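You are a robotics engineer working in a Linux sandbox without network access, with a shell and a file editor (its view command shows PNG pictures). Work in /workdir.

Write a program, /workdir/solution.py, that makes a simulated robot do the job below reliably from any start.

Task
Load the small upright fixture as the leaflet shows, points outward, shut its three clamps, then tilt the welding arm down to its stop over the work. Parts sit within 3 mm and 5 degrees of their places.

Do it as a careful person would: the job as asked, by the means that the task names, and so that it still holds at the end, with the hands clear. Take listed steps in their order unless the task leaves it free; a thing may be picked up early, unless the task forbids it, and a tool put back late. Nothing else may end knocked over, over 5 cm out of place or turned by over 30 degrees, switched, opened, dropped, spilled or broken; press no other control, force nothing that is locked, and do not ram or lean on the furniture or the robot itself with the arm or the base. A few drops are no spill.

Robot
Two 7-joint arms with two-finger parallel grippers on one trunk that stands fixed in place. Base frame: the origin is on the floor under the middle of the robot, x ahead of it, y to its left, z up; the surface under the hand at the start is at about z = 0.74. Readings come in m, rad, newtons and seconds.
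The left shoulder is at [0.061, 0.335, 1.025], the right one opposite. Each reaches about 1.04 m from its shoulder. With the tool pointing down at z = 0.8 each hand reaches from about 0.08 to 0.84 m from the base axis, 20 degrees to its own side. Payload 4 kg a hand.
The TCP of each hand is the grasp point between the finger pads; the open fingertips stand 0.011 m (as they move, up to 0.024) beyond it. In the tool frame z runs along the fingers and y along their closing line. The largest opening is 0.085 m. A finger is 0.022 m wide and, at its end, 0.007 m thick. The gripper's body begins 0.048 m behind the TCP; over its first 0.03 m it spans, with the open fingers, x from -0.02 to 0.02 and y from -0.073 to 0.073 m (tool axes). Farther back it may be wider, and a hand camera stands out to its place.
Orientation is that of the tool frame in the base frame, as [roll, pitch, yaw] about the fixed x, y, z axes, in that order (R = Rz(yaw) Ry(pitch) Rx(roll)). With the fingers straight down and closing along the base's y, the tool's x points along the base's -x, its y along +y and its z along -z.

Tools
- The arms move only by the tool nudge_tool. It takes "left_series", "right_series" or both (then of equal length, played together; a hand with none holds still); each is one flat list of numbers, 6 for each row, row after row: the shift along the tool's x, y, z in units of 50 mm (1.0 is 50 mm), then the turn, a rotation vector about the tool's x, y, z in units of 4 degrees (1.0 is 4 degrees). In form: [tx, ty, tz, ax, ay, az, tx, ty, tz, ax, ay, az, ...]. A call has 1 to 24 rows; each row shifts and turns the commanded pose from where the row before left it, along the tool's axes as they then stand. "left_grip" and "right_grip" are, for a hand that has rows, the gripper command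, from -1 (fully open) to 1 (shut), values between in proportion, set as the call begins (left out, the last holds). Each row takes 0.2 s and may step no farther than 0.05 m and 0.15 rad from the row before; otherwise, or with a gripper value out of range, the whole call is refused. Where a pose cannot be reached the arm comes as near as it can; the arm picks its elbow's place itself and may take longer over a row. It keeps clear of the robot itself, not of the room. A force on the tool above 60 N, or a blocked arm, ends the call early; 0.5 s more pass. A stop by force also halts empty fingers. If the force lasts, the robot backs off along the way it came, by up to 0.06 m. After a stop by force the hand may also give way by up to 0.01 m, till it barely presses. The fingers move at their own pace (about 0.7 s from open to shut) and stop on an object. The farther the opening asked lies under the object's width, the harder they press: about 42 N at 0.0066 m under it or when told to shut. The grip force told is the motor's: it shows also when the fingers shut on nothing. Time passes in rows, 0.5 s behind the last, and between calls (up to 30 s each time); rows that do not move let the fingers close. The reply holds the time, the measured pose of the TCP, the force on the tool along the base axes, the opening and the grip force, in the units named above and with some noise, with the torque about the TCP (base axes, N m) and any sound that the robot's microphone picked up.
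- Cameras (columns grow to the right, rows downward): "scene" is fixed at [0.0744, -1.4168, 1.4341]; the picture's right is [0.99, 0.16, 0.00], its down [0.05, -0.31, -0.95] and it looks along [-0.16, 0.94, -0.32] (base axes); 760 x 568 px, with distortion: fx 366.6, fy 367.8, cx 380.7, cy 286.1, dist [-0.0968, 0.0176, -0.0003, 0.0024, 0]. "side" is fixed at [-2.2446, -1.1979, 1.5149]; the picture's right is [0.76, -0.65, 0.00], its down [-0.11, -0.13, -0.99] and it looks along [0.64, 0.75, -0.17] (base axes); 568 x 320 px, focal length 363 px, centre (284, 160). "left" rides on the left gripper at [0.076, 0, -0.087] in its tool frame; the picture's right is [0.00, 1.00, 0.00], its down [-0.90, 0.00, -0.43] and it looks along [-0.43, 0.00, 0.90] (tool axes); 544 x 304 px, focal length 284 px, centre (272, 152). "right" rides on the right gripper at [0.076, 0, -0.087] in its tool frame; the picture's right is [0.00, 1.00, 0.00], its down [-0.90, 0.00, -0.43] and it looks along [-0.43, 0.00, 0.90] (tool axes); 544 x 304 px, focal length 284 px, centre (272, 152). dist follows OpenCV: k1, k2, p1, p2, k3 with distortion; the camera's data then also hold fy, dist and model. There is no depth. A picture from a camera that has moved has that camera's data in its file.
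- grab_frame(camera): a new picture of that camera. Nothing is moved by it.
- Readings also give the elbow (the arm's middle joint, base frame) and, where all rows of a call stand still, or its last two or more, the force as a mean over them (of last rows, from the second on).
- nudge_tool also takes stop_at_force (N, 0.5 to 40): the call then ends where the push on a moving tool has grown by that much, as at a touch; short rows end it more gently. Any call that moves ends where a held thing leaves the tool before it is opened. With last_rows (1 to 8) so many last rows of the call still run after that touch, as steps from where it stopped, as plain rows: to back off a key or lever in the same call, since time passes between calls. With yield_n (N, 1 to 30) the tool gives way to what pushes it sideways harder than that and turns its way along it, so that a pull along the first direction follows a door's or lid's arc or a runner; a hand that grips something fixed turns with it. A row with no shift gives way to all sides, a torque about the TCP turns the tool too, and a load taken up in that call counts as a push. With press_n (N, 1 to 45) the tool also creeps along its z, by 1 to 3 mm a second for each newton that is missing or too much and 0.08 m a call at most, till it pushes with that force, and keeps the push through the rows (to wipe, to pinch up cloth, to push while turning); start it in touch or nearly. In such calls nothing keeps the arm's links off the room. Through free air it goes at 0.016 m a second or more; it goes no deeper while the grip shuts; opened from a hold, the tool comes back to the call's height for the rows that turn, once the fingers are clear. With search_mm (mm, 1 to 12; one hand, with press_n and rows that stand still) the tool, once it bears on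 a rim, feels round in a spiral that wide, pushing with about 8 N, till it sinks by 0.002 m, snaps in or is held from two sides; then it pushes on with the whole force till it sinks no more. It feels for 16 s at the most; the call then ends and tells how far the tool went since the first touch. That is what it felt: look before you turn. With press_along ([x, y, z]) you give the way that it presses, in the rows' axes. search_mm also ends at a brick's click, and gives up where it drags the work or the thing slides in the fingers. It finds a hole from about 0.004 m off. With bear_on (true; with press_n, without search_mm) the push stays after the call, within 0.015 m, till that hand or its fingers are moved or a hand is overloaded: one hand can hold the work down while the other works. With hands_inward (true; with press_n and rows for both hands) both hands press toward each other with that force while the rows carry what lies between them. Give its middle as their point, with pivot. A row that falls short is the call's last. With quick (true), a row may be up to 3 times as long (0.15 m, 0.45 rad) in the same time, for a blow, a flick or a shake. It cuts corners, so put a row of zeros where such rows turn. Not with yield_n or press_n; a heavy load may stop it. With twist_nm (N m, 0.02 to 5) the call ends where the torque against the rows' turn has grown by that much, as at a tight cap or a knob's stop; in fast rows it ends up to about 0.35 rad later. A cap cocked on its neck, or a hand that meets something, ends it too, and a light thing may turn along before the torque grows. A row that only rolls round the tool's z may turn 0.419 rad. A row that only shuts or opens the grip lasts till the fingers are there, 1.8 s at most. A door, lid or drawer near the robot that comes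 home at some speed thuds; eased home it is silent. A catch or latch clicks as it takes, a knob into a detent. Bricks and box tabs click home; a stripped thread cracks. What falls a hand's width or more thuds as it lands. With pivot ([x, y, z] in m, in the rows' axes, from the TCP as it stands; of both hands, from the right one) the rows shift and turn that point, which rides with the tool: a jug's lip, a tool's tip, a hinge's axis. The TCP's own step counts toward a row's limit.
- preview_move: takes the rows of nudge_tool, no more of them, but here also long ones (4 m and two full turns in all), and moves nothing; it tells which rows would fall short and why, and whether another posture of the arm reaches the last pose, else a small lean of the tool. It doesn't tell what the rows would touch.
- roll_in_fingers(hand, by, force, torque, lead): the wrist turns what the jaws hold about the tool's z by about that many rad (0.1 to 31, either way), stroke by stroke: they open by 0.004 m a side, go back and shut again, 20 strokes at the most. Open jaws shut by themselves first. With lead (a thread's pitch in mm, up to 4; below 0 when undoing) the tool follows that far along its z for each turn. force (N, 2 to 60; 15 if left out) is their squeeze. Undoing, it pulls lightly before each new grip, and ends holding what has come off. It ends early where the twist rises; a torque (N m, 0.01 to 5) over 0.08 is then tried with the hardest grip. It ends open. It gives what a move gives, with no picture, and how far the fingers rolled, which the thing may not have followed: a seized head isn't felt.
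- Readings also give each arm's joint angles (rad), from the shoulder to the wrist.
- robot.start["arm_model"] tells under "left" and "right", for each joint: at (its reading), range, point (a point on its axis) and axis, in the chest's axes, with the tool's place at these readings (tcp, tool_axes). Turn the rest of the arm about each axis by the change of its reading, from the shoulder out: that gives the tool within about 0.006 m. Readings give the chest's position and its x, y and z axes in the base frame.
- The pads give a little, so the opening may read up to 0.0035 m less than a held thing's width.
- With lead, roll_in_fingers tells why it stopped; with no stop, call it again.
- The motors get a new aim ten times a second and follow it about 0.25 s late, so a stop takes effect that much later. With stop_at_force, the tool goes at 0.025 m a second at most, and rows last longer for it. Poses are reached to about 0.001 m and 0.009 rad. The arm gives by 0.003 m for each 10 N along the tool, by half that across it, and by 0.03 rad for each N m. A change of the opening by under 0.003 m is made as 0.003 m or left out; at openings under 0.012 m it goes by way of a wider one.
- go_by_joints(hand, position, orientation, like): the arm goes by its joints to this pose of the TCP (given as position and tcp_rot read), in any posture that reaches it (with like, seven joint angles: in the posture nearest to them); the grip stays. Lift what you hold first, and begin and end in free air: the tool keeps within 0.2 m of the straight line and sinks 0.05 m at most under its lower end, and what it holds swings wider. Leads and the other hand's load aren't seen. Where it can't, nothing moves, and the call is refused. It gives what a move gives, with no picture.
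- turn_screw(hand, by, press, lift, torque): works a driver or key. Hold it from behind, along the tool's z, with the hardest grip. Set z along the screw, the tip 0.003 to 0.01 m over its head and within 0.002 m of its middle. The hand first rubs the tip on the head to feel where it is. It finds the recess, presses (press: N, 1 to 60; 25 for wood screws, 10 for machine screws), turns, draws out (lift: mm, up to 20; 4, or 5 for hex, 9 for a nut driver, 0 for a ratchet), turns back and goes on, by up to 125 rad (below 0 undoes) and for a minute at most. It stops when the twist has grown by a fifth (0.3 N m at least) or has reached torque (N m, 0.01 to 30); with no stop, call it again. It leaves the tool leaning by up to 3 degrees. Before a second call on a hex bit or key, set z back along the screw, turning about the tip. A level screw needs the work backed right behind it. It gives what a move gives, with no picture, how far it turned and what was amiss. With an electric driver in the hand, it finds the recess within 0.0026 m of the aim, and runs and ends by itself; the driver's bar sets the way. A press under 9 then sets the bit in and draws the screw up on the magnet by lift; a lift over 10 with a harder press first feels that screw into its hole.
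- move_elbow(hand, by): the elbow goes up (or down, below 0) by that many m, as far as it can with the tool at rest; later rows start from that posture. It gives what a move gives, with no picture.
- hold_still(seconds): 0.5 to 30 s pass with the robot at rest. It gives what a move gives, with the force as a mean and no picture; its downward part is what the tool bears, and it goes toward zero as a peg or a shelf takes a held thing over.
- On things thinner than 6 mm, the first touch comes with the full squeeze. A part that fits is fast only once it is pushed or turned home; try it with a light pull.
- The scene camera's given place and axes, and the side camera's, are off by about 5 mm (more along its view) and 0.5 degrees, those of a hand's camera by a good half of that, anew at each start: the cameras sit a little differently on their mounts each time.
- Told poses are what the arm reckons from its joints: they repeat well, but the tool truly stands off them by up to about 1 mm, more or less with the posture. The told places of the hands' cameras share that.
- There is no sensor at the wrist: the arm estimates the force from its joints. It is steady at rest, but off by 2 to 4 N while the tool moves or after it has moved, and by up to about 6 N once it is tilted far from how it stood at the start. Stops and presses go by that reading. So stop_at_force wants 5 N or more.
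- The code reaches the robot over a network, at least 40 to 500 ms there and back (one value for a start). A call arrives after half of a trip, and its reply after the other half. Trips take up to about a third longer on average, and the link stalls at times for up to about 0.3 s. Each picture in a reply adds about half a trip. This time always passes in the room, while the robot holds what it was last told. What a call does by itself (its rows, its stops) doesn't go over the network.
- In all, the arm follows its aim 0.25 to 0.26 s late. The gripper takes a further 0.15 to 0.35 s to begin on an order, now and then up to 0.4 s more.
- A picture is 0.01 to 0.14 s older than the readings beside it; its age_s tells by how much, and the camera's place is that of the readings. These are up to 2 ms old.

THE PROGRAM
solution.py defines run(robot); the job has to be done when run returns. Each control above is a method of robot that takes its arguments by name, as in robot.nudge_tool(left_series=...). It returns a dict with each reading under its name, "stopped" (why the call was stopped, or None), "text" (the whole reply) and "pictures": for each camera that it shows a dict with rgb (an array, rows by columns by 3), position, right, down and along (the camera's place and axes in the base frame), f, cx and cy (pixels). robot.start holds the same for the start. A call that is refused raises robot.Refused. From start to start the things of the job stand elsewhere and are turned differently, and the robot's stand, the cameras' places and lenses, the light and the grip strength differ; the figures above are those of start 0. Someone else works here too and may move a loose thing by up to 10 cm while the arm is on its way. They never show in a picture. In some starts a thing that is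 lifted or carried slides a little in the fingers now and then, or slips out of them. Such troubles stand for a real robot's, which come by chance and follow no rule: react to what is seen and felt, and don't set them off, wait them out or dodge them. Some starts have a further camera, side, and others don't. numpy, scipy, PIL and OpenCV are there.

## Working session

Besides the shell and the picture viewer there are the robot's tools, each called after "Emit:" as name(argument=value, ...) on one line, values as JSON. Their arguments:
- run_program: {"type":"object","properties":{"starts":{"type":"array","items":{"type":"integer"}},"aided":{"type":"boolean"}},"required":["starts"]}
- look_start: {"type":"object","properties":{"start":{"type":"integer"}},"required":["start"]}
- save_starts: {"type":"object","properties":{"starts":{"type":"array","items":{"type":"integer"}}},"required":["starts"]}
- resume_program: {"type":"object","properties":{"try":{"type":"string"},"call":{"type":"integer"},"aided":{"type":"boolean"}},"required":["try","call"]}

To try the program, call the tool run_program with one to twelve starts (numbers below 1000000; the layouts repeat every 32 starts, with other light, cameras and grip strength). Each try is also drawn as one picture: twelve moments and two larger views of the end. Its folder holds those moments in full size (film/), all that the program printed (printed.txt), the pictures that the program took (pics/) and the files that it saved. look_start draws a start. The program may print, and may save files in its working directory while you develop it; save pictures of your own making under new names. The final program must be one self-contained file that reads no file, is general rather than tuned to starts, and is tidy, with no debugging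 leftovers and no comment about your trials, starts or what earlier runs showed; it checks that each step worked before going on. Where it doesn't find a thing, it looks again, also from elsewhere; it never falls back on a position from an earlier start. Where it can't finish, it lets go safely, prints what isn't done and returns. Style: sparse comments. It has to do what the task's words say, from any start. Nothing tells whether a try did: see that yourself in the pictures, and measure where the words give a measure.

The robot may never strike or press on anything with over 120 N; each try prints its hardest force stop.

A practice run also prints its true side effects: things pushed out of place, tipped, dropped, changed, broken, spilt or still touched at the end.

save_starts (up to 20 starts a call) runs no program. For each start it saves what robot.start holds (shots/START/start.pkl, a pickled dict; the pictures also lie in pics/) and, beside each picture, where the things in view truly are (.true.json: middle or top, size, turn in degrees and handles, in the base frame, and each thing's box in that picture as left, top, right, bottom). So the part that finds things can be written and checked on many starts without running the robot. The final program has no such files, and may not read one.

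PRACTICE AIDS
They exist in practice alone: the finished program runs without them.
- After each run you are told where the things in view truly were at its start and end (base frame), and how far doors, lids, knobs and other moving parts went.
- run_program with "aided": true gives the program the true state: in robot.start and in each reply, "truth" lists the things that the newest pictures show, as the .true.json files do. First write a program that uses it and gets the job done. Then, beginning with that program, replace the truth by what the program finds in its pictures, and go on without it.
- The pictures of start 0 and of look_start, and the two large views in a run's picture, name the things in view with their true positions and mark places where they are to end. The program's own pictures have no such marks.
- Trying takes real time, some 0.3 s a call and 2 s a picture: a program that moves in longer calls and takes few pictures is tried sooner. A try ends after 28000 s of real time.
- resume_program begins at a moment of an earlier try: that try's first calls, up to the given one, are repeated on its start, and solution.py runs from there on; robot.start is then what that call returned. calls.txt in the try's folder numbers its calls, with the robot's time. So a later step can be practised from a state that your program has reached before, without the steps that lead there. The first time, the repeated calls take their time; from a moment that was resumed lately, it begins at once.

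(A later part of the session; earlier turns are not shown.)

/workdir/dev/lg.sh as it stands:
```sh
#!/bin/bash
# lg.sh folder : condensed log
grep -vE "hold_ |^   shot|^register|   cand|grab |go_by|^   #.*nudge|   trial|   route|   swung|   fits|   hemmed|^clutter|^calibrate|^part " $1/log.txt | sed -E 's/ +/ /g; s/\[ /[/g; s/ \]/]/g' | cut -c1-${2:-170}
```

Emit:
run_program(starts=[79,80,81,82,83,84,85,96,97,98,99,100], aided=true)

```text
start 79: the program ran to its end; ended at 869 s after 411 calls; force stops 0; side effects: none; picture: runs/023_start79/film.png
truly, at the start (base frame, m): spigot foot middle [0.33, -0.252, 0.751], turned 68.0 degrees; pointed upright middle [0.422, 0.071, 0.752], turned -79.0 degrees; spigot foot middle [0.346, -0.363, 0.751], turned -150.0 degrees; pointed upright middle [0.499, 0.168, 0.752], turned -101.0 degrees; short cross tube middle [0.326, -0.093, 0.75], turned 72.0 degrees; right fixture clamp plunger middle [0.436, -0.262, 0.892], slid to 0.0121 (shut -0.001, open 0.014); right fixture clamp lever middle [0.395, -0.279, 0.892], turned to 98.0 degrees (shut 0.0, open 98.0); welding arm middle [0.559, -0.137, 0.932], turned to 0.0 degrees (shut 0.0, open 50.0); left fixture clamp plunger middle [0.436, -0.027, 0.892], slid to 0.0121 (shut -0.001, open 0.014); left fixture clamp lever middle [0.395, -0.011, 0.892], turned to 98.0 degrees (shut 0.0, open 98.0); middle fixture clamp lever middle [0.376, -0.145, 0.862], turned to 98.0 degrees (shut 0.0, open 98.0); middle fixture clamp plunger middle [0.392, -0.145, 0.822], slid to 0.0121 (shut -0.001, open 0.014); leaflet middle [0.794, -0.145, 1.013], turned -90.0 degrees
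truly, at the end (base frame, m): spigot foot middle [0.435, -0.22, 0.781], turned 90.0 degrees; pointed upright middle [0.434, -0.22, 0.869], turned 90.0 degrees; spigot foot middle [0.435, -0.069, 0.781], turned -90.0 degrees; pointed upright middle [0.435, -0.07, 0.869], turned -90.0 degrees; short cross tube middle [0.432, -0.144, 0.82], turned 90.0 degrees; locating peg middle [0.355, 0.685, 0.772], turned -90.0 degrees
truly, parts that move: right fixture clamp plunger slides from -1 (shut) to 14 (open) mm: 12.1 at the start, 0 to 12.1 on the way, 0 at the end; right fixture clamp lever turns from 0 (shut) to 98 (open) degrees: 98 at the start, -0 to 98 on the way, -0 at the end; welding arm turns from 0 (shut) to 50 (open) degrees: 0 at the start, 0 to 50 on the way, 50 at the end; left fixture clamp plunger slides from -1 (shut) to 14 (open) mm: 12.1 at the start, 0 to 12.1 on the way, 0 at the end; left fixture clamp lever turns from 0 (shut) to 98 (open) degrees: 98 at the start, -0 to 98 on the way, -0 at the end; middle fixture clamp lever turns from 0 (shut) to 98 (open) degrees: 98 at the start, -0 to 98 on the way, -0 at the end; middle fixture clamp plunger slides from -1 (shut) to 14 (open) mm: 12.1 at the start, 0 to 12.1 on the way, 0 at the end
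load the left foot: the foot is not where it was
The fixture is loaded and clamped, the welding arm is down.

start 80: the program ran to its end; ended at 1248 s after 492 calls; force stops 0; side effects: none; picture: runs/023_start80/film.png
truly, at the start (base frame, m): spigot foot middle [0.441, -0.262, 0.751], turned -131.0 degrees; pointed upright middle [0.569, 0.153, 0.752], turned -100.0 degrees; spigot foot middle [0.616, -0.237, 0.751], turned 112.0 degrees; pointed upright middle [0.516, 0.244, 0.752], turned -81.0 degrees; short cross tube middle [0.374, 0.033, 0.75], turned 107.0 degrees; right fixture clamp lever middle [0.445, -0.179, 0.892], turned to 98.0 degrees (shut 0.0, open 98.0); right fixture clamp plunger middle [0.486, -0.162, 0.892], slid to 0.0121 (shut -0.001, open 0.014); left fixture clamp lever middle [0.445, 0.089, 0.892], turned to 98.0 degrees (shut 0.0, open 98.0); left fixture clamp plunger middle [0.486, 0.073, 0.892], slid to 0.0121 (shut -0.001, open 0.014); middle fixture clamp lever middle [0.426, -0.045, 0.862], turned to 98.0 degrees (shut 0.0, open 98.0); welding arm middle [0.609, -0.037, 0.932], turned to 0.0 degrees (shut 0.0, open 50.0); middle fixture clamp plunger middle [0.442, -0.045, 0.822], slid to 0.0121 (shut -0.001, open 0.014); clamp bridge middle [0.465, 0.338, 0.748], turned -90.0 degrees; star nut middle [0.585, 0.33, 0.751], turned -90.0 degrees; clamp bridge middle [0.465, 0.395, 0.748], turned -90.0 degrees; leaflet middle [0.844, -0.045, 1.013], turned -90.0 degrees
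truly, at the end (base frame, m): spigot foot middle [0.485, -0.119, 0.781], turned -90.0 degrees; pointed upright middle [0.485, -0.12, 0.868], turned 90.0 degrees; spigot foot middle [0.484, 0.031, 0.781], turned -180.0 degrees; pointed upright middle [0.484, 0.03, 0.869], turned -90.0 degrees; short cross tube middle [0.482, -0.044, 0.82], turned 90.0 degrees
truly, parts that move: right fixture clamp lever turns from 0 (shut) to 98 (open) degrees: 98 at the start, -0 to 98 on the way, -0 at the end; right fixture clamp plunger slides from -1 (shut) to 14 (open) mm: 12.1 at the start, 0 to 12.1 on the way, 0 at the end; left fixture clamp lever turns from 0 (shut) to 98 (open) degrees: 98 at the start, -0 to 98 on the way, -0 at the end; left fixture clamp plunger slides from -1 (shut) to 14 (open) mm: 12.1 at the start, 0 to 12.1 on the way, 0 at the end; middle fixture clamp lever turns from 0 (shut) to 98 (open) degrees: 98 at the start, -0 to 98 on the way, -0 at the end; welding arm turns from 0 (shut) to 50 (open) degrees: 0 at the start, 0 to 50 on the way, 50 at the end; middle fixture clamp plunger slides from -1 (shut) to 14 (open) mm: 12.1 at the start, 0 to 12.2 on the way, 0 at the end
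load the right upright: the upright slipped out
load the right upright: the upright slipped out
The fixture is loaded and clamped, the welding arm is down.

start 81: the program ran to its end; ended at 760 s after 359 calls; force stops 0; side effects: none; picture: runs/023_start81/film.png
truly, at the start (base frame, m): spigot foot middle [0.429, -0.237, 0.751], turned 160.0 degrees; pointed upright middle [0.543, 0.16, 0.752], turned -84.0 degrees; spigot foot middle [0.686, -0.286, 0.751], turned -19.0 degrees; pointed upright middle [0.629, 0.245, 0.752], turned -93.0 degrees; short cross tube middle [0.41, 0.05, 0.75], turned 91.0 degrees; left fixture clamp lever middle [0.495, 0.089, 0.892], turned to 98.0 degrees (shut 0.0, open 98.0); left fixture clamp plunger middle [0.536, 0.073, 0.892], slid to 0.0121 (shut -0.001, open 0.014); right fixture clamp lever middle [0.495, -0.179, 0.892], turned to 98.0 degrees (shut 0.0, open 98.0); right fixture clamp plunger middle [0.536, -0.162, 0.892], slid to 0.0121 (shut -0.001, open 0.014); middle fixture clamp lever middle [0.476, -0.045, 0.862], turned to 98.0 degrees (shut 0.0, open 98.0); middle fixture clamp plunger middle [0.492, -0.045, 0.822], slid to 0.0121 (shut -0.001, open 0.014); welding arm middle [0.659, -0.037, 0.932], turned to 0.0 degrees (shut 0.0, open 50.0); clamp bridge middle [0.515, 0.338, 0.748], turned -90.0 degrees; clamp bridge middle [0.515, 0.395, 0.748], turned -90.0 degrees; star nut middle [0.635, 0.33, 0.751], turned -90.0 degrees; star nut middle [0.635, 0.395, 0.751], turned -90.0 degrees
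truly, at the end (base frame, m): spigot foot middle [0.535, -0.12, 0.781], turned -180.0 degrees; pointed upright middle [0.534, -0.12, 0.869], turned 90.0 degrees; spigot foot middle [0.535, 0.031, 0.781], turned -90.0 degrees; pointed upright middle [0.535, 0.031, 0.869], turned -90.0 degrees; short cross tube middle [0.532, -0.045, 0.82], turned 90.0 degrees
truly, parts that move: left fixture clamp lever turns from 0 (shut) to 98 (open) degrees: 98 at the start, -0 to 98 on the way, -0 at the end; left fixture clamp plunger slides from -1 (shut) to 14 (open) mm: 12.1 at the start, 0 to 12.1 on the way, 0 at the end; right fixture clamp lever turns from 0 (shut) to 98 (open) degrees: 98 at the start, -0 to 98 on the way, -0 at the end; right fixture clamp plunger slides from -1 (shut) to 14 (open) mm: 12.1 at the start, 0 to 12.1 on the way, 0 at the end; middle fixture clamp lever turns from 0 (shut) to 98 (open) degrees: 98 at the start, -0 to 98 on the way, -0 at the end; middle fixture clamp plunger slides from -1 (shut) to 14 (open) mm: 12.1 at the start, 0 to 12.1 on the way, 0 at the end; welding arm turns from 0 (shut) to 50 (open) degrees: 0 at the start, 0 to 50 on the way, 50 at the end
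The fixture is loaded and clamped, the welding arm is down.

start 82: the program ran to its end; ended at 991 s after 442 calls; force stops 0; side effects: none; picture: runs/023_start82/film.png
truly, at the start (base frame, m): spigot foot middle [0.695, -0.544, 0.751], turned -105.0 degrees; pointed upright middle [0.605, -0.134, 0.752], turned -76.0 degrees; spigot foot middle [0.477, -0.533, 0.751], turned 23.0 degrees; pointed upright middle [0.602, -0.037, 0.752], turned -85.0 degrees; short cross tube middle [0.483, -0.34, 0.75], turned -114.0 degrees; right fixture clamp lever middle [0.545, -0.479, 0.892], turned to 98.0 degrees (shut 0.0, open 98.0); right fixture clamp plunger middle [0.586, -0.463, 0.892], slid to 0.0121 (shut -0.001, open 0.014); middle fixture clamp lever middle [0.526, -0.345, 0.862], turned to 98.0 degrees (shut 0.0, open 98.0); left fixture clamp lever middle [0.545, -0.211, 0.892], turned to 98.0 degrees (shut 0.0, open 98.0); left fixture clamp plunger middle [0.586, -0.227, 0.892], slid to 0.0121 (shut -0.001, open 0.014); middle fixture clamp plunger middle [0.542, -0.345, 0.822], slid to 0.0121 (shut -0.001, open 0.014); welding arm middle [0.709, -0.337, 0.932], turned to 0.0 degrees (shut 0.0, open 50.0); clamp bridge middle [0.565, 0.038, 0.748], turned -90.0 degrees; clamp bridge middle [0.565, 0.095, 0.748], turned -90.0 degrees; star nut middle [0.685, 0.03, 0.751], turned -90.0 degrees; star nut middle [0.685, 0.095, 0.751], turned -90.0 degrees
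truly, at the end (base frame, m): spigot foot middle [0.585, -0.27, 0.781], turned -90.0 degrees; pointed upright middle [0.585, -0.42, 0.868], turned 90.0 degrees; spigot foot middle [0.585, -0.42, 0.781], turned 0.0 degrees; pointed upright middle [0.585, -0.27, 0.869], turned -90.0 degrees; short cross tube middle [0.582, -0.345, 0.82], turned -90.0 degrees
truly, parts that move: right fixture clamp lever turns from 0 (shut) to 98 (open) degrees: 98 at the start, -0 to 98 on the way, -0 at the end; right fixture clamp plunger slides from -1 (shut) to 14 (open) mm: 12.1 at the start, 0 to 12.1 on the way, 0 at the end; middle fixture clamp lever turns from 0 (shut) to 98 (open) degrees: 98 at the start, -0 to 98 on the way, -0 at the end; left fixture clamp lever turns from 0 (shut) to 98 (open) degrees: 98 at the start, -0 to 98 on the way, -0 at the end; left fixture clamp plunger slides from -1 (shut) to 14 (open) mm: 12.1 at the start, 0 to 12.1 on the way, 0 at the end; middle fixture clamp plunger slides from -1 (shut) to 14 (open) mm: 12.1 at the start, 0 to 12.1 on the way, 0 at the end; welding arm turns from 0 (shut) to 50 (open) degrees: 0 at the start, 0 to 50 on the way, 50 at the end
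load the left foot: the foot slipped out
The fixture is loaded and clamped, the welding arm is down.

start 83: the program ran to its end; ended at 1025 s after 450 calls; force stops 0; side effects: none; picture: runs/023_start83/film.png
truly, at the start (base frame, m): spigot foot middle [0.431, -0.248, 0.751], turned -125.0 degrees; pointed upright middle [0.504, 0.12, 0.752], turned -78.0 degrees; spigot foot middle [0.646, -0.313, 0.751], turned 20.0 degrees; pointed upright middle [0.565, 0.206, 0.752], turned -81.0 degrees; short cross tube middle [0.422, -0.121, 0.75], turned 106.0 degrees; right fixture clamp lever middle [0.495, -0.229, 0.892], turned to 98.0 degrees (shut 0.0, open 98.0); right fixture clamp plunger middle [0.536, -0.212, 0.892], slid to 0.0121 (shut -0.001, open 0.014); middle fixture clamp lever middle [0.476, -0.095, 0.862], turned to 98.0 degrees (shut 0.0, open 98.0); left fixture clamp lever middle [0.495, 0.039, 0.892], turned to 98.0 degrees (shut 0.0, open 98.0); left fixture clamp plunger middle [0.536, 0.023, 0.892], slid to 0.0121 (shut -0.001, open 0.014); middle fixture clamp plunger middle [0.492, -0.095, 0.822], slid to 0.0121 (shut -0.001, open 0.014); welding arm middle [0.659, -0.087, 0.932], turned to 0.0 degrees (shut 0.0, open 50.0); clamp bridge middle [0.515, 0.288, 0.748], turned -90.0 degrees; clamp bridge middle [0.515, 0.345, 0.748], turned -90.0 degrees; star nut middle [0.635, 0.28, 0.751], turned -90.0 degrees
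truly, at the end (base frame, m): spigot foot middle [0.535, -0.17, 0.781], turned -90.0 degrees; pointed upright middle [0.534, -0.17, 0.869], turned 91.0 degrees; spigot foot middle [0.535, -0.02, 0.781], turned 0.0 degrees; pointed upright middle [0.534, -0.02, 0.868], turned -90.0 degrees; short cross tube middle [0.532, -0.094, 0.82], turned 90.0 degrees
truly, parts that move: right fixture clamp lever turns from 0 (shut) to 98 (open) degrees: 98 at the start, -0 to 98 on the way, -0 at the end; right fixture clamp plunger slides from -1 (shut) to 14 (open) mm: 12.1 at the start, 0 to 12.1 on the way, 0 at the end; middle fixture clamp lever turns from 0 (shut) to 98 (open) degrees: 98 at the start, -0 to 98 on the way, -0 at the end; left fixture clamp lever turns from 0 (shut) to 98 (open) degrees: 98 at the start, -0 to 98 on the way, -0 at the end; left fixture clamp plunger slides from -1 (shut) to 14 (open) mm: 12.1 at the start, 0 to 12.1 on the way, 0 at the end; middle fixture clamp plunger slides from -1 (shut) to 14 (open) mm: 12.1 at the start, 0 to 12.1 on the way, 0 at the end; welding arm turns from 0 (shut) to 50 (open) degrees: 0 at the start, 0 to 50 on the way, 50 at the end
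load the left upright: nothing bears the part
The fixture is loaded and clamped, the welding arm is down.

start 84: the program ran to its end; ended at 863 s after 414 calls; force stops 0; side effects: none; picture: runs/023_start84/film.png
truly, at the start (base frame, m): spigot foot middle [0.749, -0.245, 0.751], turned 120.0 degrees; pointed upright middle [0.555, 0.192, 0.752], turned -93.0 degrees; spigot foot middle [0.485, -0.287, 0.751], turned -20.0 degrees; pointed upright middle [0.567, 0.25, 0.752], turned -85.0 degrees; short cross tube middle [0.498, 0.039, 0.75], turned -106.0 degrees; right fixture clamp lever middle [0.545, -0.179, 0.892], turned to 98.0 degrees (shut 0.0, open 98.0); right fixture clamp plunger middle [0.586, -0.162, 0.892], slid to 0.0121 (shut -0.001, open 0.014); middle fixture clamp lever middle [0.526, -0.045, 0.862], turned to 98.0 degrees (shut 0.0, open 98.0); middle fixture clamp plunger middle [0.542, -0.045, 0.822], slid to 0.0121 (shut -0.001, open 0.014); left fixture clamp lever middle [0.545, 0.089, 0.892], turned to 98.0 degrees (shut 0.0, open 98.0); welding arm middle [0.709, -0.037, 0.932], turned to 0.0 degrees (shut 0.0, open 50.0); left fixture clamp plunger middle [0.586, 0.073, 0.892], slid to 0.0121 (shut -0.001, open 0.014)
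truly, at the end (base frame, m): spigot foot middle [0.585, 0.031, 0.781], turned 90.0 degrees; pointed upright middle [0.584, -0.12, 0.869], turned 90.0 degrees; spigot foot middle [0.585, -0.12, 0.781], turned 0.0 degrees; pointed upright middle [0.584, 0.031, 0.869], turned -90.0 degrees; short cross tube middle [0.582, -0.045, 0.82], turned -90.0 degrees
truly, parts that move: right fixture clamp lever turns from 0 (shut) to 98 (open) degrees: 98 at the start, -0 to 98 on the way, -0 at the end; right fixture clamp plunger slides from -1 (shut) to 14 (open) mm: 12.1 at the start, 0 to 12.1 on the way, 0 at the end; middle fixture clamp lever turns from 0 (shut) to 98 (open) degrees: 98 at the start, -0 to 98 on the way, -0 at the end; middle fixture clamp plunger slides from -1 (shut) to 14 (open) mm: 12.1 at the start, 0 to 12.1 on the way, 0 at the end; left fixture clamp lever turns from 0 (shut) to 98 (open) degrees: 98 at the start, -0 to 98 on the way, -0 at the end; welding arm turns from 0 (shut) to 50 (open) degrees: 0 at the start, 0 to 50 on the way, 50 at the end; left fixture clamp plunger slides from -1 (shut) to 14 (open) mm: 12.1 at the start, 0 to 12.1 on the way, 0 at the end
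load the left foot: the foot is not where it was
The fixture is loaded and clamped, the welding arm is down.

start 85: the program ran to its end; ended at 1077 s after 810 calls; force stops 0; side effects: none; picture: runs/023_start85/film.png
truly, at the start (base frame, m): spigot foot middle [0.426, -0.327, 0.751], turned -144.0 degrees; pointed upright middle [0.465, 0.126, 0.752], turned -90.0 degrees; spigot foot middle [0.583, -0.311, 0.751], turned 67.0 degrees; pointed upright middle [0.44, 0.19, 0.752], turned -96.0 degrees; short cross tube middle [0.374, -0.04, 0.75], turned -66.0 degrees; right fixture clamp lever middle [0.445, -0.229, 0.892], turned to 98.0 degrees (shut 0.0, open 98.0); left fixture clamp lever middle [0.445, 0.039, 0.892], turned to 98.0 degrees (shut 0.0, open 98.0); right fixture clamp plunger middle [0.486, -0.213, 0.892], slid to 0.0121 (shut -0.001, open 0.014); left fixture clamp plunger middle [0.486, 0.023, 0.892], slid to 0.0121 (shut -0.001, open 0.014); middle fixture clamp lever middle [0.426, -0.095, 0.862], turned to 98.0 degrees (shut 0.0, open 98.0); welding arm middle [0.609, -0.087, 0.932], turned to 0.0 degrees (shut 0.0, open 50.0); middle fixture clamp plunger middle [0.442, -0.095, 0.822], slid to 0.0121 (shut -0.001, open 0.014)
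truly, at the end (base frame, m): spigot foot middle [0.485, -0.17, 0.781], turned -90.0 degrees; pointed upright middle [0.674, 0.184, 0.832], turned 180.0 degrees; spigot foot middle [0.485, -0.02, 0.781], turned 90.0 degrees; pointed upright middle [0.44, 0.19, 0.752], turned -96.0 degrees; short cross tube middle [0.374, -0.04, 0.75], turned -66.0 degrees
truly, parts that move: right fixture clamp lever turns from 0 (shut) to 98 (open) degrees: 98 at the start, 98 to 98 on the way, 98 at the end; left fixture clamp lever turns from 0 (shut) to 98 (open) degrees: 98 at the start, 98 to 98 on the way, 98 at the end; right fixture clamp plunger slides from -1 (shut) to 14 (open) mm: 12.1 at the start, 12.1 to 12.1 on the way, 12.1 at the end; left fixture clamp plunger slides from -1 (shut) to 14 (open) mm: 12.1 at the start, 12.1 to 12.1 on the way, 12.1 at the end; middle fixture clamp lever turns from 0 (shut) to 98 (open) degrees: 98 at the start, 98 to 98 on the way, 98 at the end; welding arm turns from 0 (shut) to 50 (open) degrees: 0 at the start, 0 to 0 on the way, 0 at the end; middle fixture clamp plunger slides from -1 (shut) to 14 (open) mm: 12.1 at the start, 12.1 to 12.1 on the way, 12.1 at the end
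load the right upright: the upright does not go home
load the right upright: the upright does not go home
load the right upright: the upright does not go home
load the right upright: the upright does not go home
load the right upright: the upright does not go home
load the right upright: the upright does not go home
load the right upright: the upright does not go home
load the right upright: the upright does not go home
load the right upright: the upright does not go home
load the right upright: the upright does not go home
Not done: load the right upright, load the left upright, load the cross tube, check the loaded parts, shut the left clamp, shut the right clamp, shut the middle clamp, check the clamped parts, tilt the welding arm.

start 96: the program crashed; ended at 72 s after 24 calls; force stops 0; side effects: none; picture: runs/023_start96/film.png
truly, at the start (base frame, m): spigot foot middle [0.288, -0.319, 0.751], turned -101.0 degrees; pointed upright middle [0.374, 0.133, 0.752], turned -88.0 degrees; spigot foot middle [0.536, -0.324, 0.751], turned 168.0 degrees; pointed upright middle [0.381, 0.19, 0.752], turned -92.0 degrees; short cross tube middle [0.31, -0.179, 0.75], turned -90.0 degrees; left fixture clamp plunger middle [0.386, 0.023, 0.892], slid to 0.0121 (shut -0.001, open 0.014); left fixture clamp lever middle [0.345, 0.039, 0.892], turned to 98.0 degrees (shut 0.0, open 98.0); welding arm middle [0.509, -0.087, 0.932], turned to 0.0 degrees (shut 0.0, open 50.0); right fixture clamp plunger middle [0.386, -0.213, 0.892], slid to 0.0121 (shut -0.001, open 0.014); leaflet middle [0.74, -0.098, 1.013], turned -90.0 degrees; star nut middle [0.485, 0.28, 0.751], turned -90.0 degrees; clamp bridge middle [0.365, 0.288, 0.748], turned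 -90.0 degrees
truly, at the end (base frame, m): spigot foot middle [0.288, -0.319, 0.751], turned -101.0 degrees; pointed upright middle [0.374, 0.133, 0.752], turned -88.0 degrees; spigot foot middle [0.536, -0.324, 0.751], turned 168.0 degrees; pointed upright middle [0.381, 0.19, 0.752], turned -92.0 degrees; short cross tube middle [0.31, -0.179, 0.75], turned -90.0 degrees; right fixture clamp lever middle [0.345, -0.229, 0.892], turned to 98.0 degrees (shut 0.0, open 98.0); right fixture clamp plunger middle [0.386, -0.213, 0.892], slid to 0.0121 (shut -0.001, open 0.014); welding arm middle [0.509, -0.087, 0.932], turned to 0.0 degrees (shut 0.0, open 50.0); middle fixture clamp lever middle [0.326, -0.095, 0.862], turned to 98.0 degrees (shut 0.0, open 98.0); middle fixture clamp plunger middle [0.342, -0.095, 0.822], slid to 0.0121 (shut -0.001, open 0.014); locating peg middle [0.305, 0.735, 0.772], turned -90.0 degrees; left fixture clamp plunger middle [0.386, 0.023, 0.892], slid to 0.0121 (shut -0.001, open 0.014); leaflet middle [0.74, -0.098, 1.013], turned -90.0 degrees; locating peg middle [0.353, 0.735, 0.772], turned -90.0 degrees
truly, parts that move: left fixture clamp plunger slides from -1 (shut) to 14 (open) mm: 12.1 at the start, 12.1 to 12.1 on the way, 12.1 at the end; left fixture clamp lever turns from 0 (shut) to 98 (open) degrees: 98 at the start, 98 to 98 on the way, 98 at the end; welding arm turns from 0 (shut) to 50 (open) degrees: 0 at the start, 0 to 0 on the way, 0 at the end; right fixture clamp plunger slides from -1 (shut) to 14 (open) mm: 12.1 at the start, 12.1 to 12.1 on the way, 12.1 at the end; right fixture clamp lever turns from 0 (shut) to 98 (open) degrees: 98 at the start, 98 to 98 on the way, 98 at the end; middle fixture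 clamp lever turns from 0 (shut) to 98 (open) degrees: 98 at the start, 98 to 98 on the way, 98 at the end; middle fixture clamp plunger slides from -1 (shut) to 14 (open) mm: 12.1 at the start, 12.1 to 12.1 on the way, 12.1 at the end
Traceback (most recent call last):
  File "solution.py", line 2351, in run
    job.work()
    ~~~~~~~~^^
  File "solution.py", line 2314, in work
    self.find_parts(views)
    ~~~~~~~~~~~~~~~^^^^^^^
  File "solution.py", line 1572, in find_parts
    self.adopt(self.find_lying(views, self.missing()))
    ~~~~~~~~~~^^^^^^^^^^^^^^^^^^^^^^^^^^^^^^^^^^^^^^^^
  File "solution.py", line 1557, in adopt
    log('part', part.kind.name, pp(part.pose), log_truth(self, part))  # DEV
                                               ~~~~~~~~~^^^^^^^^^^^^
  File "solution.py", line 212, in log_truth
    e = truth_err(part, truth, truth_base(cell.robot.start['truth']))
                               ~~~~~~~~~~^^^^^^^^^^^^^^^^^^^^^^^^^^^
  File "solution.py", line 2366, in truth_base
    m, w = T['middle fixture clamp lever'], T['welding arm']
           ~^^^^^^^^^^^^^^^^^^^^^^^^^^^^^^
KeyError: 'middle fixture clamp lever'

start 97: the program ran to its end; ended at 966 s after 450 calls; force stops 0; side effects: none; picture: runs/023_start97/film.png
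truly, at the start (base frame, m): spigot foot middle [0.351, -0.346, 0.751], turned 37.0 degrees; pointed upright middle [0.358, 0.114, 0.752], turned -87.0 degrees; spigot foot middle [0.556, -0.221, 0.751], turned 10.0 degrees; pointed upright middle [0.366, 0.191, 0.752], turned -103.0 degrees; short cross tube middle [0.283, 0.012, 0.75], turned -98.0 degrees; left fixture clamp plunger middle [0.386, 0.023, 0.892], slid to 0.0121 (shut -0.001, open 0.014); left fixture clamp lever middle [0.345, 0.039, 0.892], turned to 98.0 degrees (shut 0.0, open 98.0); welding arm middle [0.509, -0.087, 0.932], turned to 0.0 degrees (shut 0.0, open 50.0); right fixture clamp lever middle [0.345, -0.229, 0.892], turned to 98.0 degrees (shut 0.0, open 98.0); right fixture clamp plunger middle [0.386, -0.212, 0.892], slid to 0.0121 (shut -0.001, open 0.014); middle fixture clamp lever middle [0.326, -0.095, 0.862], turned to 98.0 degrees (shut 0.0, open 98.0); middle fixture clamp plunger middle [0.342, -0.095, 0.822], slid to 0.0121 (shut -0.001, open 0.014); leaflet middle [0.744, -0.095, 1.013], turned -90.0 degrees; star nut middle [0.485, 0.28, 0.751], turned -90.0 degrees; clamp bridge middle [0.365, 0.288, 0.748], turned -90.0 degrees; star nut middle [0.485, 0.345, 0.751], turned -90.0 degrees
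truly, at the end (base frame, m): spigot foot middle [0.385, -0.019, 0.781], turned -90.0 degrees; pointed upright middle [0.385, -0.17, 0.869], turned 90.0 degrees; spigot foot middle [0.385, -0.17, 0.781], turned 90.0 degrees; pointed upright middle [0.385, -0.02, 0.869], turned -90.0 degrees; short cross tube middle [0.382, -0.094, 0.82], turned -90.0 degrees
truly, parts that move: left fixture clamp plunger slides from -1 (shut) to 14 (open) mm: 12.1 at the start, 0 to 12.1 on the way, 0 at the end; left fixture clamp lever turns from 0 (shut) to 98 (open) degrees: 98 at the start, -0 to 98 on the way, -0 at the end; welding arm turns from 0 (shut) to 50 (open) degrees: 0 at the start, 0 to 50 on the way, 50 at the end; right fixture clamp lever turns from 0 (shut) to 98 (open) degrees: 98 at the start, -0 to 98 on the way, -0 at the end; right fixture clamp plunger slides from -1 (shut) to 14 (open) mm: 12.1 at the start, 0 to 12.1 on the way, 0 at the end; middle fixture clamp lever turns from 0 (shut) to 98 (open) degrees: 98 at the start, -0 to 98 on the way, -0 at the end; middle fixture clamp plunger slides from -1 (shut) to 14 (open) mm: 12.1 at the start, 0 to 12.1 on the way, 0 at the end
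The fixture is loaded and clamped, the welding arm is down.

start 98: the program ran to its end; ended at 1055 s after 487 calls; force stops 0; side effects: none; picture: runs/023_start98/film.png
truly, at the start (base frame, m): spigot foot middle [0.658, -0.472, 0.751], turned 41.0 degrees; pointed upright middle [0.624, -0.187, 0.752], turned -95.0 degrees; spigot foot middle [0.493, -0.618, 0.751], turned -136.0 degrees; pointed upright middle [0.55, -0.114, 0.752], turned -99.0 degrees; short cross tube middle [0.431, -0.392, 0.75], turned 92.0 degrees; left fixture clamp lever middle [0.495, -0.261, 0.892], turned to 98.0 degrees (shut 0.0, open 98.0); right fixture clamp lever middle [0.496, -0.529, 0.892], turned to 98.0 degrees (shut 0.0, open 98.0); right fixture clamp plunger middle [0.536, -0.512, 0.892], slid to 0.0121 (shut -0.001, open 0.014); left fixture clamp plunger middle [0.536, -0.277, 0.892], slid to 0.0121 (shut -0.001, open 0.014); middle fixture clamp lever middle [0.476, -0.395, 0.862], turned to 98.0 degrees (shut 0.0, open 98.0); middle fixture clamp plunger middle [0.493, -0.395, 0.822], slid to 0.0121 (shut -0.001, open 0.014); clamp bridge middle [0.515, -0.012, 0.748], turned -90.0 degrees; welding arm middle [0.659, -0.387, 0.932], turned to 0.0 degrees (shut 0.0, open 50.0); clamp bridge middle [0.515, 0.045, 0.748], turned -90.0 degrees; star nut middle [0.635, -0.02, 0.751], turned -90.0 degrees; star nut middle [0.635, 0.045, 0.751], turned -90.0 degrees
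truly, at the end (base frame, m): spigot foot middle [0.536, -0.319, 0.781], turned 0.0 degrees; pointed upright middle [0.535, -0.47, 0.868], turned 90.0 degrees; spigot foot middle [0.535, -0.47, 0.781], turned -180.0 degrees; pointed upright middle [0.535, -0.319, 0.869], turned -90.0 degrees; short cross tube middle [0.532, -0.394, 0.82], turned 90.0 degrees; right fixture clamp lever middle [0.521, -0.581, 0.892], turned to -0.0 degrees (shut 0.0, open 98.0)
truly, parts that move: left fixture clamp lever turns from 0 (shut) to 98 (open) degrees: 98 at the start, -0 to 98 on the way, -0 at the end; right fixture clamp lever turns from 0 (shut) to 98 (open) degrees: 98 at the start, -0 to 98 on the way, -0 at the end; right fixture clamp plunger slides from -1 (shut) to 14 (open) mm: 12.1 at the start, 0 to 12.1 on the way, 0 at the end; left fixture clamp plunger slides from -1 (shut) to 14 (open) mm: 12.1 at the start, 0 to 12.1 on the way, 0 at the end; middle fixture clamp lever turns from 0 (shut) to 98 (open) degrees: 98 at the start, -0 to 98 on the way, -0 at the end; middle fixture clamp plunger slides from -1 (shut) to 14 (open) mm: 12.1 at the start, 0 to 12.1 on the way, 0 at the end; welding arm turns from 0 (shut) to 50 (open) degrees: 0 at the start, 0 to 50 on the way, 50 at the end
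load the left foot: the foot slipped out
The fixture is loaded and clamped, the welding arm is down.

start 99: the program ran to its end; ended at 537 s after 180 calls; force stops 0; side effects: none; picture: runs/023_start99/film.png
truly, at the start (base frame, m): spigot foot middle [0.354, -0.252, 0.751], turned 50.0 degrees; pointed upright middle [0.398, 0.162, 0.752], turned -87.0 degrees; spigot foot middle [0.578, -0.215, 0.751], turned -45.0 degrees; pointed upright middle [0.444, 0.241, 0.752], turned -98.0 degrees; short cross tube middle [0.324, -0.004, 0.75], turned 82.0 degrees; right fixture clamp plunger middle [0.436, -0.163, 0.892], slid to 0.0121 (shut -0.001, open 0.014); right fixture clamp lever middle [0.395, -0.179, 0.892], turned to 98.0 degrees (shut 0.0, open 98.0); left fixture clamp lever middle [0.395, 0.089, 0.892], turned to 98.0 degrees (shut 0.0, open 98.0); left fixture clamp plunger middle [0.436, 0.073, 0.892], slid to 0.0121 (shut -0.001, open 0.014); welding arm middle [0.559, -0.037, 0.932], turned to 0.0 degrees (shut 0.0, open 50.0); middle fixture clamp lever middle [0.376, -0.045, 0.862], turned to 98.0 degrees (shut 0.0, open 98.0); middle fixture clamp plunger middle [0.392, -0.045, 0.822], slid to 0.0121 (shut -0.001, open 0.014); leaflet middle [0.794, -0.045, 1.013], turned -90.0 degrees
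truly, at the end (base frame, m): spigot foot middle [0.435, -0.12, 0.781], turned 90.0 degrees; pointed upright middle [0.398, 0.163, 0.752], turned -87.0 degrees; spigot foot middle [0.353, 0.121, 0.765], turned -141.0 degrees; pointed upright middle [0.444, 0.241, 0.752], turned -98.0 degrees; short cross tube middle [0.324, -0.004, 0.75], turned 82.0 degrees
truly, parts that move: right fixture clamp plunger slides from -1 (shut) to 14 (open) mm: 12.1 at the start, 12.1 to 12.1 on the way, 12.1 at the end; right fixture clamp lever turns from 0 (shut) to 98 (open) degrees: 98 at the start, 98 to 98 on the way, 98 at the end; left fixture clamp lever turns from 0 (shut) to 98 (open) degrees: 98 at the start, 98 to 98 on the way, 98 at the end; left fixture clamp plunger slides from -1 (shut) to 14 (open) mm: 12.1 at the start, 12.1 to 12.1 on the way, 12.1 at the end; welding arm turns from 0 (shut) to 50 (open) degrees: 0 at the start, 0 to 0 on the way, 0 at the end; middle fixture clamp lever turns from 0 (shut) to 98 (open) degrees: 98 at the start, 98 to 98 on the way, 98 at the end; middle fixture clamp plunger slides from -1 (shut) to 14 (open) mm: 12.1 at the start, 12.1 to 12.1 on the way, 12.1 at the end
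load the left foot: the foot slipped out
the foot was not found
Not done: find the foot, load the left foot, load the right upright, load the left upright, load the cross tube, check the loaded parts, shut the left clamp, shut the right clamp, shut the middle clamp, check the clamped parts, tilt the welding arm.

start 100: the program ran to its end; ended at 1363 s after 594 calls; force stops 0; side effects: none; picture: runs/023_start100/film.png
truly, at the start (base frame, m): spigot foot middle [0.606, -0.154, 0.751], turned 120.0 degrees; pointed upright middle [0.362, 0.18, 0.752], turned -90.0 degrees; spigot foot middle [0.301, -0.263, 0.751], turned -168.0 degrees; pointed upright middle [0.372, 0.246, 0.752], turned -99.0 degrees; short cross tube middle [0.5, 0.133, 0.75], turned 102.0 degrees; left fixture clamp plunger middle [0.386, 0.073, 0.892], slid to 0.0121 (shut -0.001, open 0.014); left fixture clamp lever middle [0.345, 0.089, 0.892], turned to 98.0 degrees (shut 0.0, open 98.0); right fixture clamp lever middle [0.345, -0.179, 0.892], turned to 98.0 degrees (shut 0.0, open 98.0); right fixture clamp plunger middle [0.386, -0.162, 0.892], slid to 0.0121 (shut -0.001, open 0.014); welding arm middle [0.509, -0.037, 0.932], turned to 0.0 degrees (shut 0.0, open 50.0); middle fixture clamp lever middle [0.326, -0.045, 0.862], turned to 98.0 degrees (shut 0.0, open 98.0); middle fixture clamp plunger middle [0.342, -0.045, 0.822], slid to 0.0121 (shut -0.001, open 0.014); star nut middle [0.485, 0.33, 0.751], turned -90.0 degrees; clamp bridge middle [0.365, 0.338, 0.748], turned -90.0 degrees; leaflet middle [0.744, -0.045, 1.013], turned -90.0 degrees; star nut middle [0.485, 0.395, 0.751], turned -90.0 degrees
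truly, at the end (base frame, m): spigot foot middle [0.385, 0.031, 0.781], turned 90.0 degrees; pointed upright middle [0.384, -0.12, 0.869], turned 90.0 degrees; spigot foot middle [0.385, -0.12, 0.781], turned -180.0 degrees; pointed upright middle [0.385, 0.03, 0.869], turned -90.0 degrees; short cross tube middle [0.382, -0.045, 0.82], turned -90.0 degrees; locating peg middle [0.305, 0.785, 0.772], turned -90.0 degrees
truly, parts that move: left fixture clamp plunger slides from -1 (shut) to 14 (open) mm: 12.1 at the start, 0 to 12.1 on the way, 0 at the end; left fixture clamp lever turns from 0 (shut) to 98 (open) degrees: 98 at the start, -0 to 98 on the way, -0 at the end; right fixture clamp lever turns from 0 (shut) to 98 (open) degrees: 98 at the start, -0 to 98 on the way, -0 at the end; right fixture clamp plunger slides from -1 (shut) to 14 (open) mm: 12.1 at the start, 0 to 12.1 on the way, 0 at the end; welding arm turns from 0 (shut) to 50 (open) degrees: 0 at the start, 0 to 50 on the way, 50 at the end; middle fixture clamp lever turns from 0 (shut) to 98 (open) degrees: 98 at the start, -0 to 98 on the way, -0 at the end; middle fixture clamp plunger slides from -1 (shut) to 14 (open) mm: 12.1 at the start, 0 to 12.3 on the way, 0 at the end
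load the right foot: the foot is not where it was
load the left upright: the upright slipped out
load the left upright: the upright slipped out
The fixture is loaded and clamped, the welding arm is down.
```

```bash
cd /workdir; bash dev/lg.sh runs/023_start85 190 | awk '/PICK right upright/{f=1} f' | head -70
```

```text
PICK right upright left None 0 [2.9 221.6 28.2] [-0. 28. -0.5] [124. 244. 0.] [-0. -0. -90.]
locate upright [-0. -0.34 -0.44 0.02 -0. -0.15] 0.78 77 [22, 19, 22, 20, 22, 22, 15, 17, 22, 18, 19] 0.14 [-113.6 222.2 12.1] [-75. 89.8 -75.5] ERR [-1.7 0.4 0.2 -0.5 90.]
 searched 2229
locate upright [-0. -1.18 0.02 0.44 0.01 -0.01] 0.83 25 [6, 5, 4, 6, 6, 8, 8, 5, 6, 8, 6] 0 [-113.6 221. 12.1] [-77.9 89.8 -78.8] ERR [-1.7 -1.5 0.2 -0.9 90.]
hold [-0.23 0.08 0.42] [-0.01 -0.29 -0.02] ERR [-1.3 0.8 1.3 0.1 90.]
PUT right upright left None 0 [2.9 221.6 28.2] [-0. 28. -0.5] [124. 244. 0.] [-0. -0. -90.]
hold [1.03 0.12 -2.27] [0.12 2.39 -0.01] ERR [1.7 -14.5 35.4 -0.8 0.]
lowered to 37.61
hold [1.1 -0.27 -2.67] [-0.25 2.58 0.04] ERR [1.1 -9.7 36.4 -0.1 3.]
lowered to 38.38
hold [0.61 -0.06 -1.54] [-0.13 1.16 0.02] ERR [0.9 -5.8 37.3 -0.1 5.]
lowered to 38.57
hold [0.31 0.01 -0.78] [-0.06 0.32 0.] ERR [0. -4.2 37.1 -0.2 6.]
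lowered to 38.73
hold [0.18 0.03 -0.44] [-0.05 -0.02 0.] ERR [-0.1 -3.3 37.2 -0.2 6.]
lowered to 38.57
hold [0.1 0.02 -0.24] [-0.03 -0.15 0.] ERR [-0.1 -3.7 37.1 -0.8 6.]
lowered to 38.67
hold [0.12 0.03 -0.29] [-0.04 -0.15 -0.] ERR [0.2 -3.9 37.1 0. 6.]
SETBACK the upright does not go home 
 searched 565
 searched 9
 chain 22 [('left', array([156., 180., 0.]), 1.9), ('left', array([-0., -76., 35.]), 7.8)]
PUT right upright left None 0 [124.7 252.8 154.] [2.3 -67.5 -92.] [156. 180. 0.] [-0. -0. -90.]
hold [0.05 0.02 -0.11] [-0.06 -0.23 -0.] ERR [0.7 -4.4 37. 0.2 5.]
lowered to 38.19
hold [0.05 0. -0.13] [-0.06 0.02 0.] ERR [0.6 -4.6 37.1 -0.8 5.]
lowered to 38.57
hold [0.03 0.03 -0.07] [-0.04 -0.04 -0.] ERR [0.1 -3.6 36.7 -0.3 6.]
lowered to 38.55
hold [0.07 0.04 -0.15] [-0.03 0.01 -0.] ERR [0.4 -3.9 36.4 0.2 5.]
lowered to 38.23
hold [0.04 0.03 -0.07] [0.01 -0.21 -0.01] ERR [0.8 -3.6 36.6 0.2 5.]
lowered to 38.27
hold [0.05 0.01 -0.1] [0. -0.17 -0.] ERR [0.2 -3.7 36.9 0.2 5.]
lowered to 38.08
hold [0.05 0.01 -0.11] [-0.01 -0.14 0.] ERR [-0.3 -4.1 36.4 0. 5.]
SETBACK the upright does not go home 
 searched 520
 searched 532
 searched 198
 chain 35 [('left', array([156., 180., 0.]), 3.5), ('left', array([-0., -76., 35.]), 8.1)]
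PUT right upright left None 0 [156.4 188. 153.5] [1.5 -67.2 -91.5] [156. 180. 0.] [-0. -0. -60.]
hold [0.08 -0.01 -0.2] [0.02 0.04 0.] ERR [0.2 -4.9 36.8 0. 5.]
lowered to 37.41
hold [0.18 -0.07 -0.49] [-0.01 0.27 0.03] ERR [1.2 -5.1 35.9 0. 4.]
lowered to 37.65
hold [0.12 -0.02 -0.33] [0.01 0.14 0.01] ERR [0.4 -4.8 37. 0.1 3.]
lowered to 37.83
hold [0.1 -0. -0.24] [0.03 0.12 0.] ERR [0.2 -4.8 36. 0. 4.]
lowered to 37.11
hold [0.05 -0.01 -0.15] [0.04 0.1 0.01] ERR [1.4 -4.9 37. 0.1 3.]
lowered to 38.37
hold [0.07 -0.01 -0.18] [0.02 0.05 0.01] ERR [0.5 -4.8 36.1 -0.2 3.]
lowered to 37.4
hold [0.04 -0.02 -0.11] [0.02 0.02 0.01] ERR [0.3 -4.1 36.5 -0.1 3.]
SETBACK the upright does not go home 
 searched 523
 searched 532
 searched 360
 chain 34 [('left', array([124., 244., 0.]), 3.9), ('left', array([-0., -76., 35.]), 7.7)]
PUT right upright left None 0 [152.5 185.2 153.1] [1.8 -67.8 -61.6] [124. 244. 0.] [-0. -0. -60.]
hold [0.12 -0.02 -0.31] [0.01 0.15 0.02] ERR [1.2 -2.5 36.6 -0.7 3.]
lowered to 36.71
hold [0.21 -0.06 -0.59] [0.03 0.61 0.03] ERR [1.5 -4.4 36.5 -0.1 0.]
lowered to 37.43
hold [0.12 -0.05 -0.36] [0.02 0.38 0.03] ERR [1.5 -3.8 36.9 -0.1 1.]
lowered to 37.47
hold [0.07 -0.04 -0.21] [0.02 0.26 0.03] ERR [0.8 -3.2 36.5 -0.1 2.]
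lowered to 37.47
```

```bash
cd /workdir; bash dev/lg.sh runs/023_start99 190 | awk '/PICK left foot/{f=1} f' | head -50; cat dev/show.py
```

```text
PICK left foot right left foot 0 [135.4 -178.6 31.5] [0. 45. -135.1] [0. 75.2 29.8] [-0. -0. 0.]
 searched 257
locate foot [-0.41 -0.94 -0.11 0.02 -0.01 -0.02] 0.98 71 [34, 34, 34, 34, 34, 34, 34, 34, 34, 34, 34] 0.13 [143.8 -171.6 -0.1] [0. -0. 44.9] ERR [0.8 -1.6 -0.1 -0.1 0.]
locate foot [0.42 0.26 -0.13 0.04 0.02 0.62] 1.0 57 [28, 25, 28, 14, 20, 12, 11, 5, 3, 10, 1] 0 [143.9 -171.1 -0.2] [0.1 0. 45.5] ERR [0.9 -1.1 -0.2 0.5 0.]
hold [-1.19 0. 0.6] [0.01 0.43 -0.02] ERR [-0.3 -0.5 -1.9 0.4 0.]
PUT left foot right left foot 0 [135.4 -178.6 31.5] [0. 45. -135.1] [0. 75.2 29.8] [-0. -0. 0.]
SETBACK the foot slipped out
 searched 36
 astray [('[-38.9 -67.8 5.] [-0. -0.2 0.2]', 0.55)] [1, 0, 0, -1, -4, -5, -22, -23, -26]
 searched 9
 searched 108
 astray [('[1.4 72.2 29.9] [0.3 -0.1 4.4]', 0.34)] [-2, -3, -3, -4, -4, -7, -9, -10, -11]
 searched 453
 searched 387
 astray [('[-101.2 50.2 205.8] [-0. -0. 36.9]', 0.0)] [0, 0, 0, -1, -2, -2, -3, -3, -4]
 searched 549
 searched 54
 searched 902
 searched 902
 searched 427
 searched 9
 searched 116
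 searched 54
 searched 45
GIVING UP the foot was not found
# show.py run cols scale shot...   (overlay of the model as it stood when the shot was taken)
import sys; sys.path.insert(0,'/workdir/dev')
import warnings; warnings.simplefilter('ignore')
from off import *
import off
KN={k.name:k for k in (FOOT,UPRIGHT,CROSS)}
def open_run(run):
    d=glob.glob(f'/workdir/runs/{int(run):03d}_*')[0] if str(run).isdigit() else run
    r=R(); r.start,shots=pickle.load(open(d+'/shots.pkl','rb'))
    if shots[0]['lens'].shape!=(4,4):
        keep=sol._LOG[0]; sol._LOG[0]=open('/dev/null','w')
        for hand in ('left','right'):
            j=Job(r); arm=j.arms[hand=='left']
            for a in j.arms: a.base=a.mean_base=shots[-1]['base']
            j.calibrate(arm,[View(arm,r.start['pictures'][hand])]+[View(arm,s['pic']) for s in shots[:4] if s['hand']==hand])
            for s in shots:
                if s['hand']==hand: s['lens']=arm.lens; s['base_']=arm.mean_base
        for s in shots: s['base']=s['base_']
        sol._LOG[0]=keep; pickle.dump((r.start,shots),open(d+'/shots.pkl','wb'))
    return r,shots
def restore(r,sh):
    j=Job(r); arm=j.arms[sh['hand']=='left']; arm.readings.update(sh['last']); arm.readings['truth']=sh['truth']
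    for a in j.arms: a.base=a.mean_base=sh['base']; a.wood=sh['wood']
    arm.lens=sh['lens']; arm.calibrated=True; j.arms_in_use=list(j.arms)
    for n,p,s in sh['parts']:
        q=Part(KN[n],p); q.slot=s or None; j.parts.append(q)
    if sh['load'] is not None: arm.load=j.parts[sh['load']]; arm.hold=sh['hold']
    for l,a in zip((*j.clamps,j.welder),sh['levers']): l.angle=a
    return j,arm,View(arm,sh['pic'])
if __name__=='__main__':
    r,shots=open_run(sys.argv[1]); ims=[]; sol._LOG[0]=open('/dev/null','w')
    for k in sys.argv[4:]:
        sh=shots[int(k.rstrip('p'))]; j,arm,v=restore(r,sh); j.register(v)
        if arm.load: arm.load.pose=arm.tool@arm.hold
        items=[] if k.endswith('p') else [(p.kind.edges,p.pose,j.blockers(p),(0,255,0)) for p in j.parts]
        im=draw(v,items,float(sys.argv[3]),rgb=sh['pic']['rgb']); cv2.putText(im,k+' '+sh['tag'],(4,14),0,0.5,(0,255,255),1); ims.append(im)
    mont(ims,int(sys.argv[2]))
```

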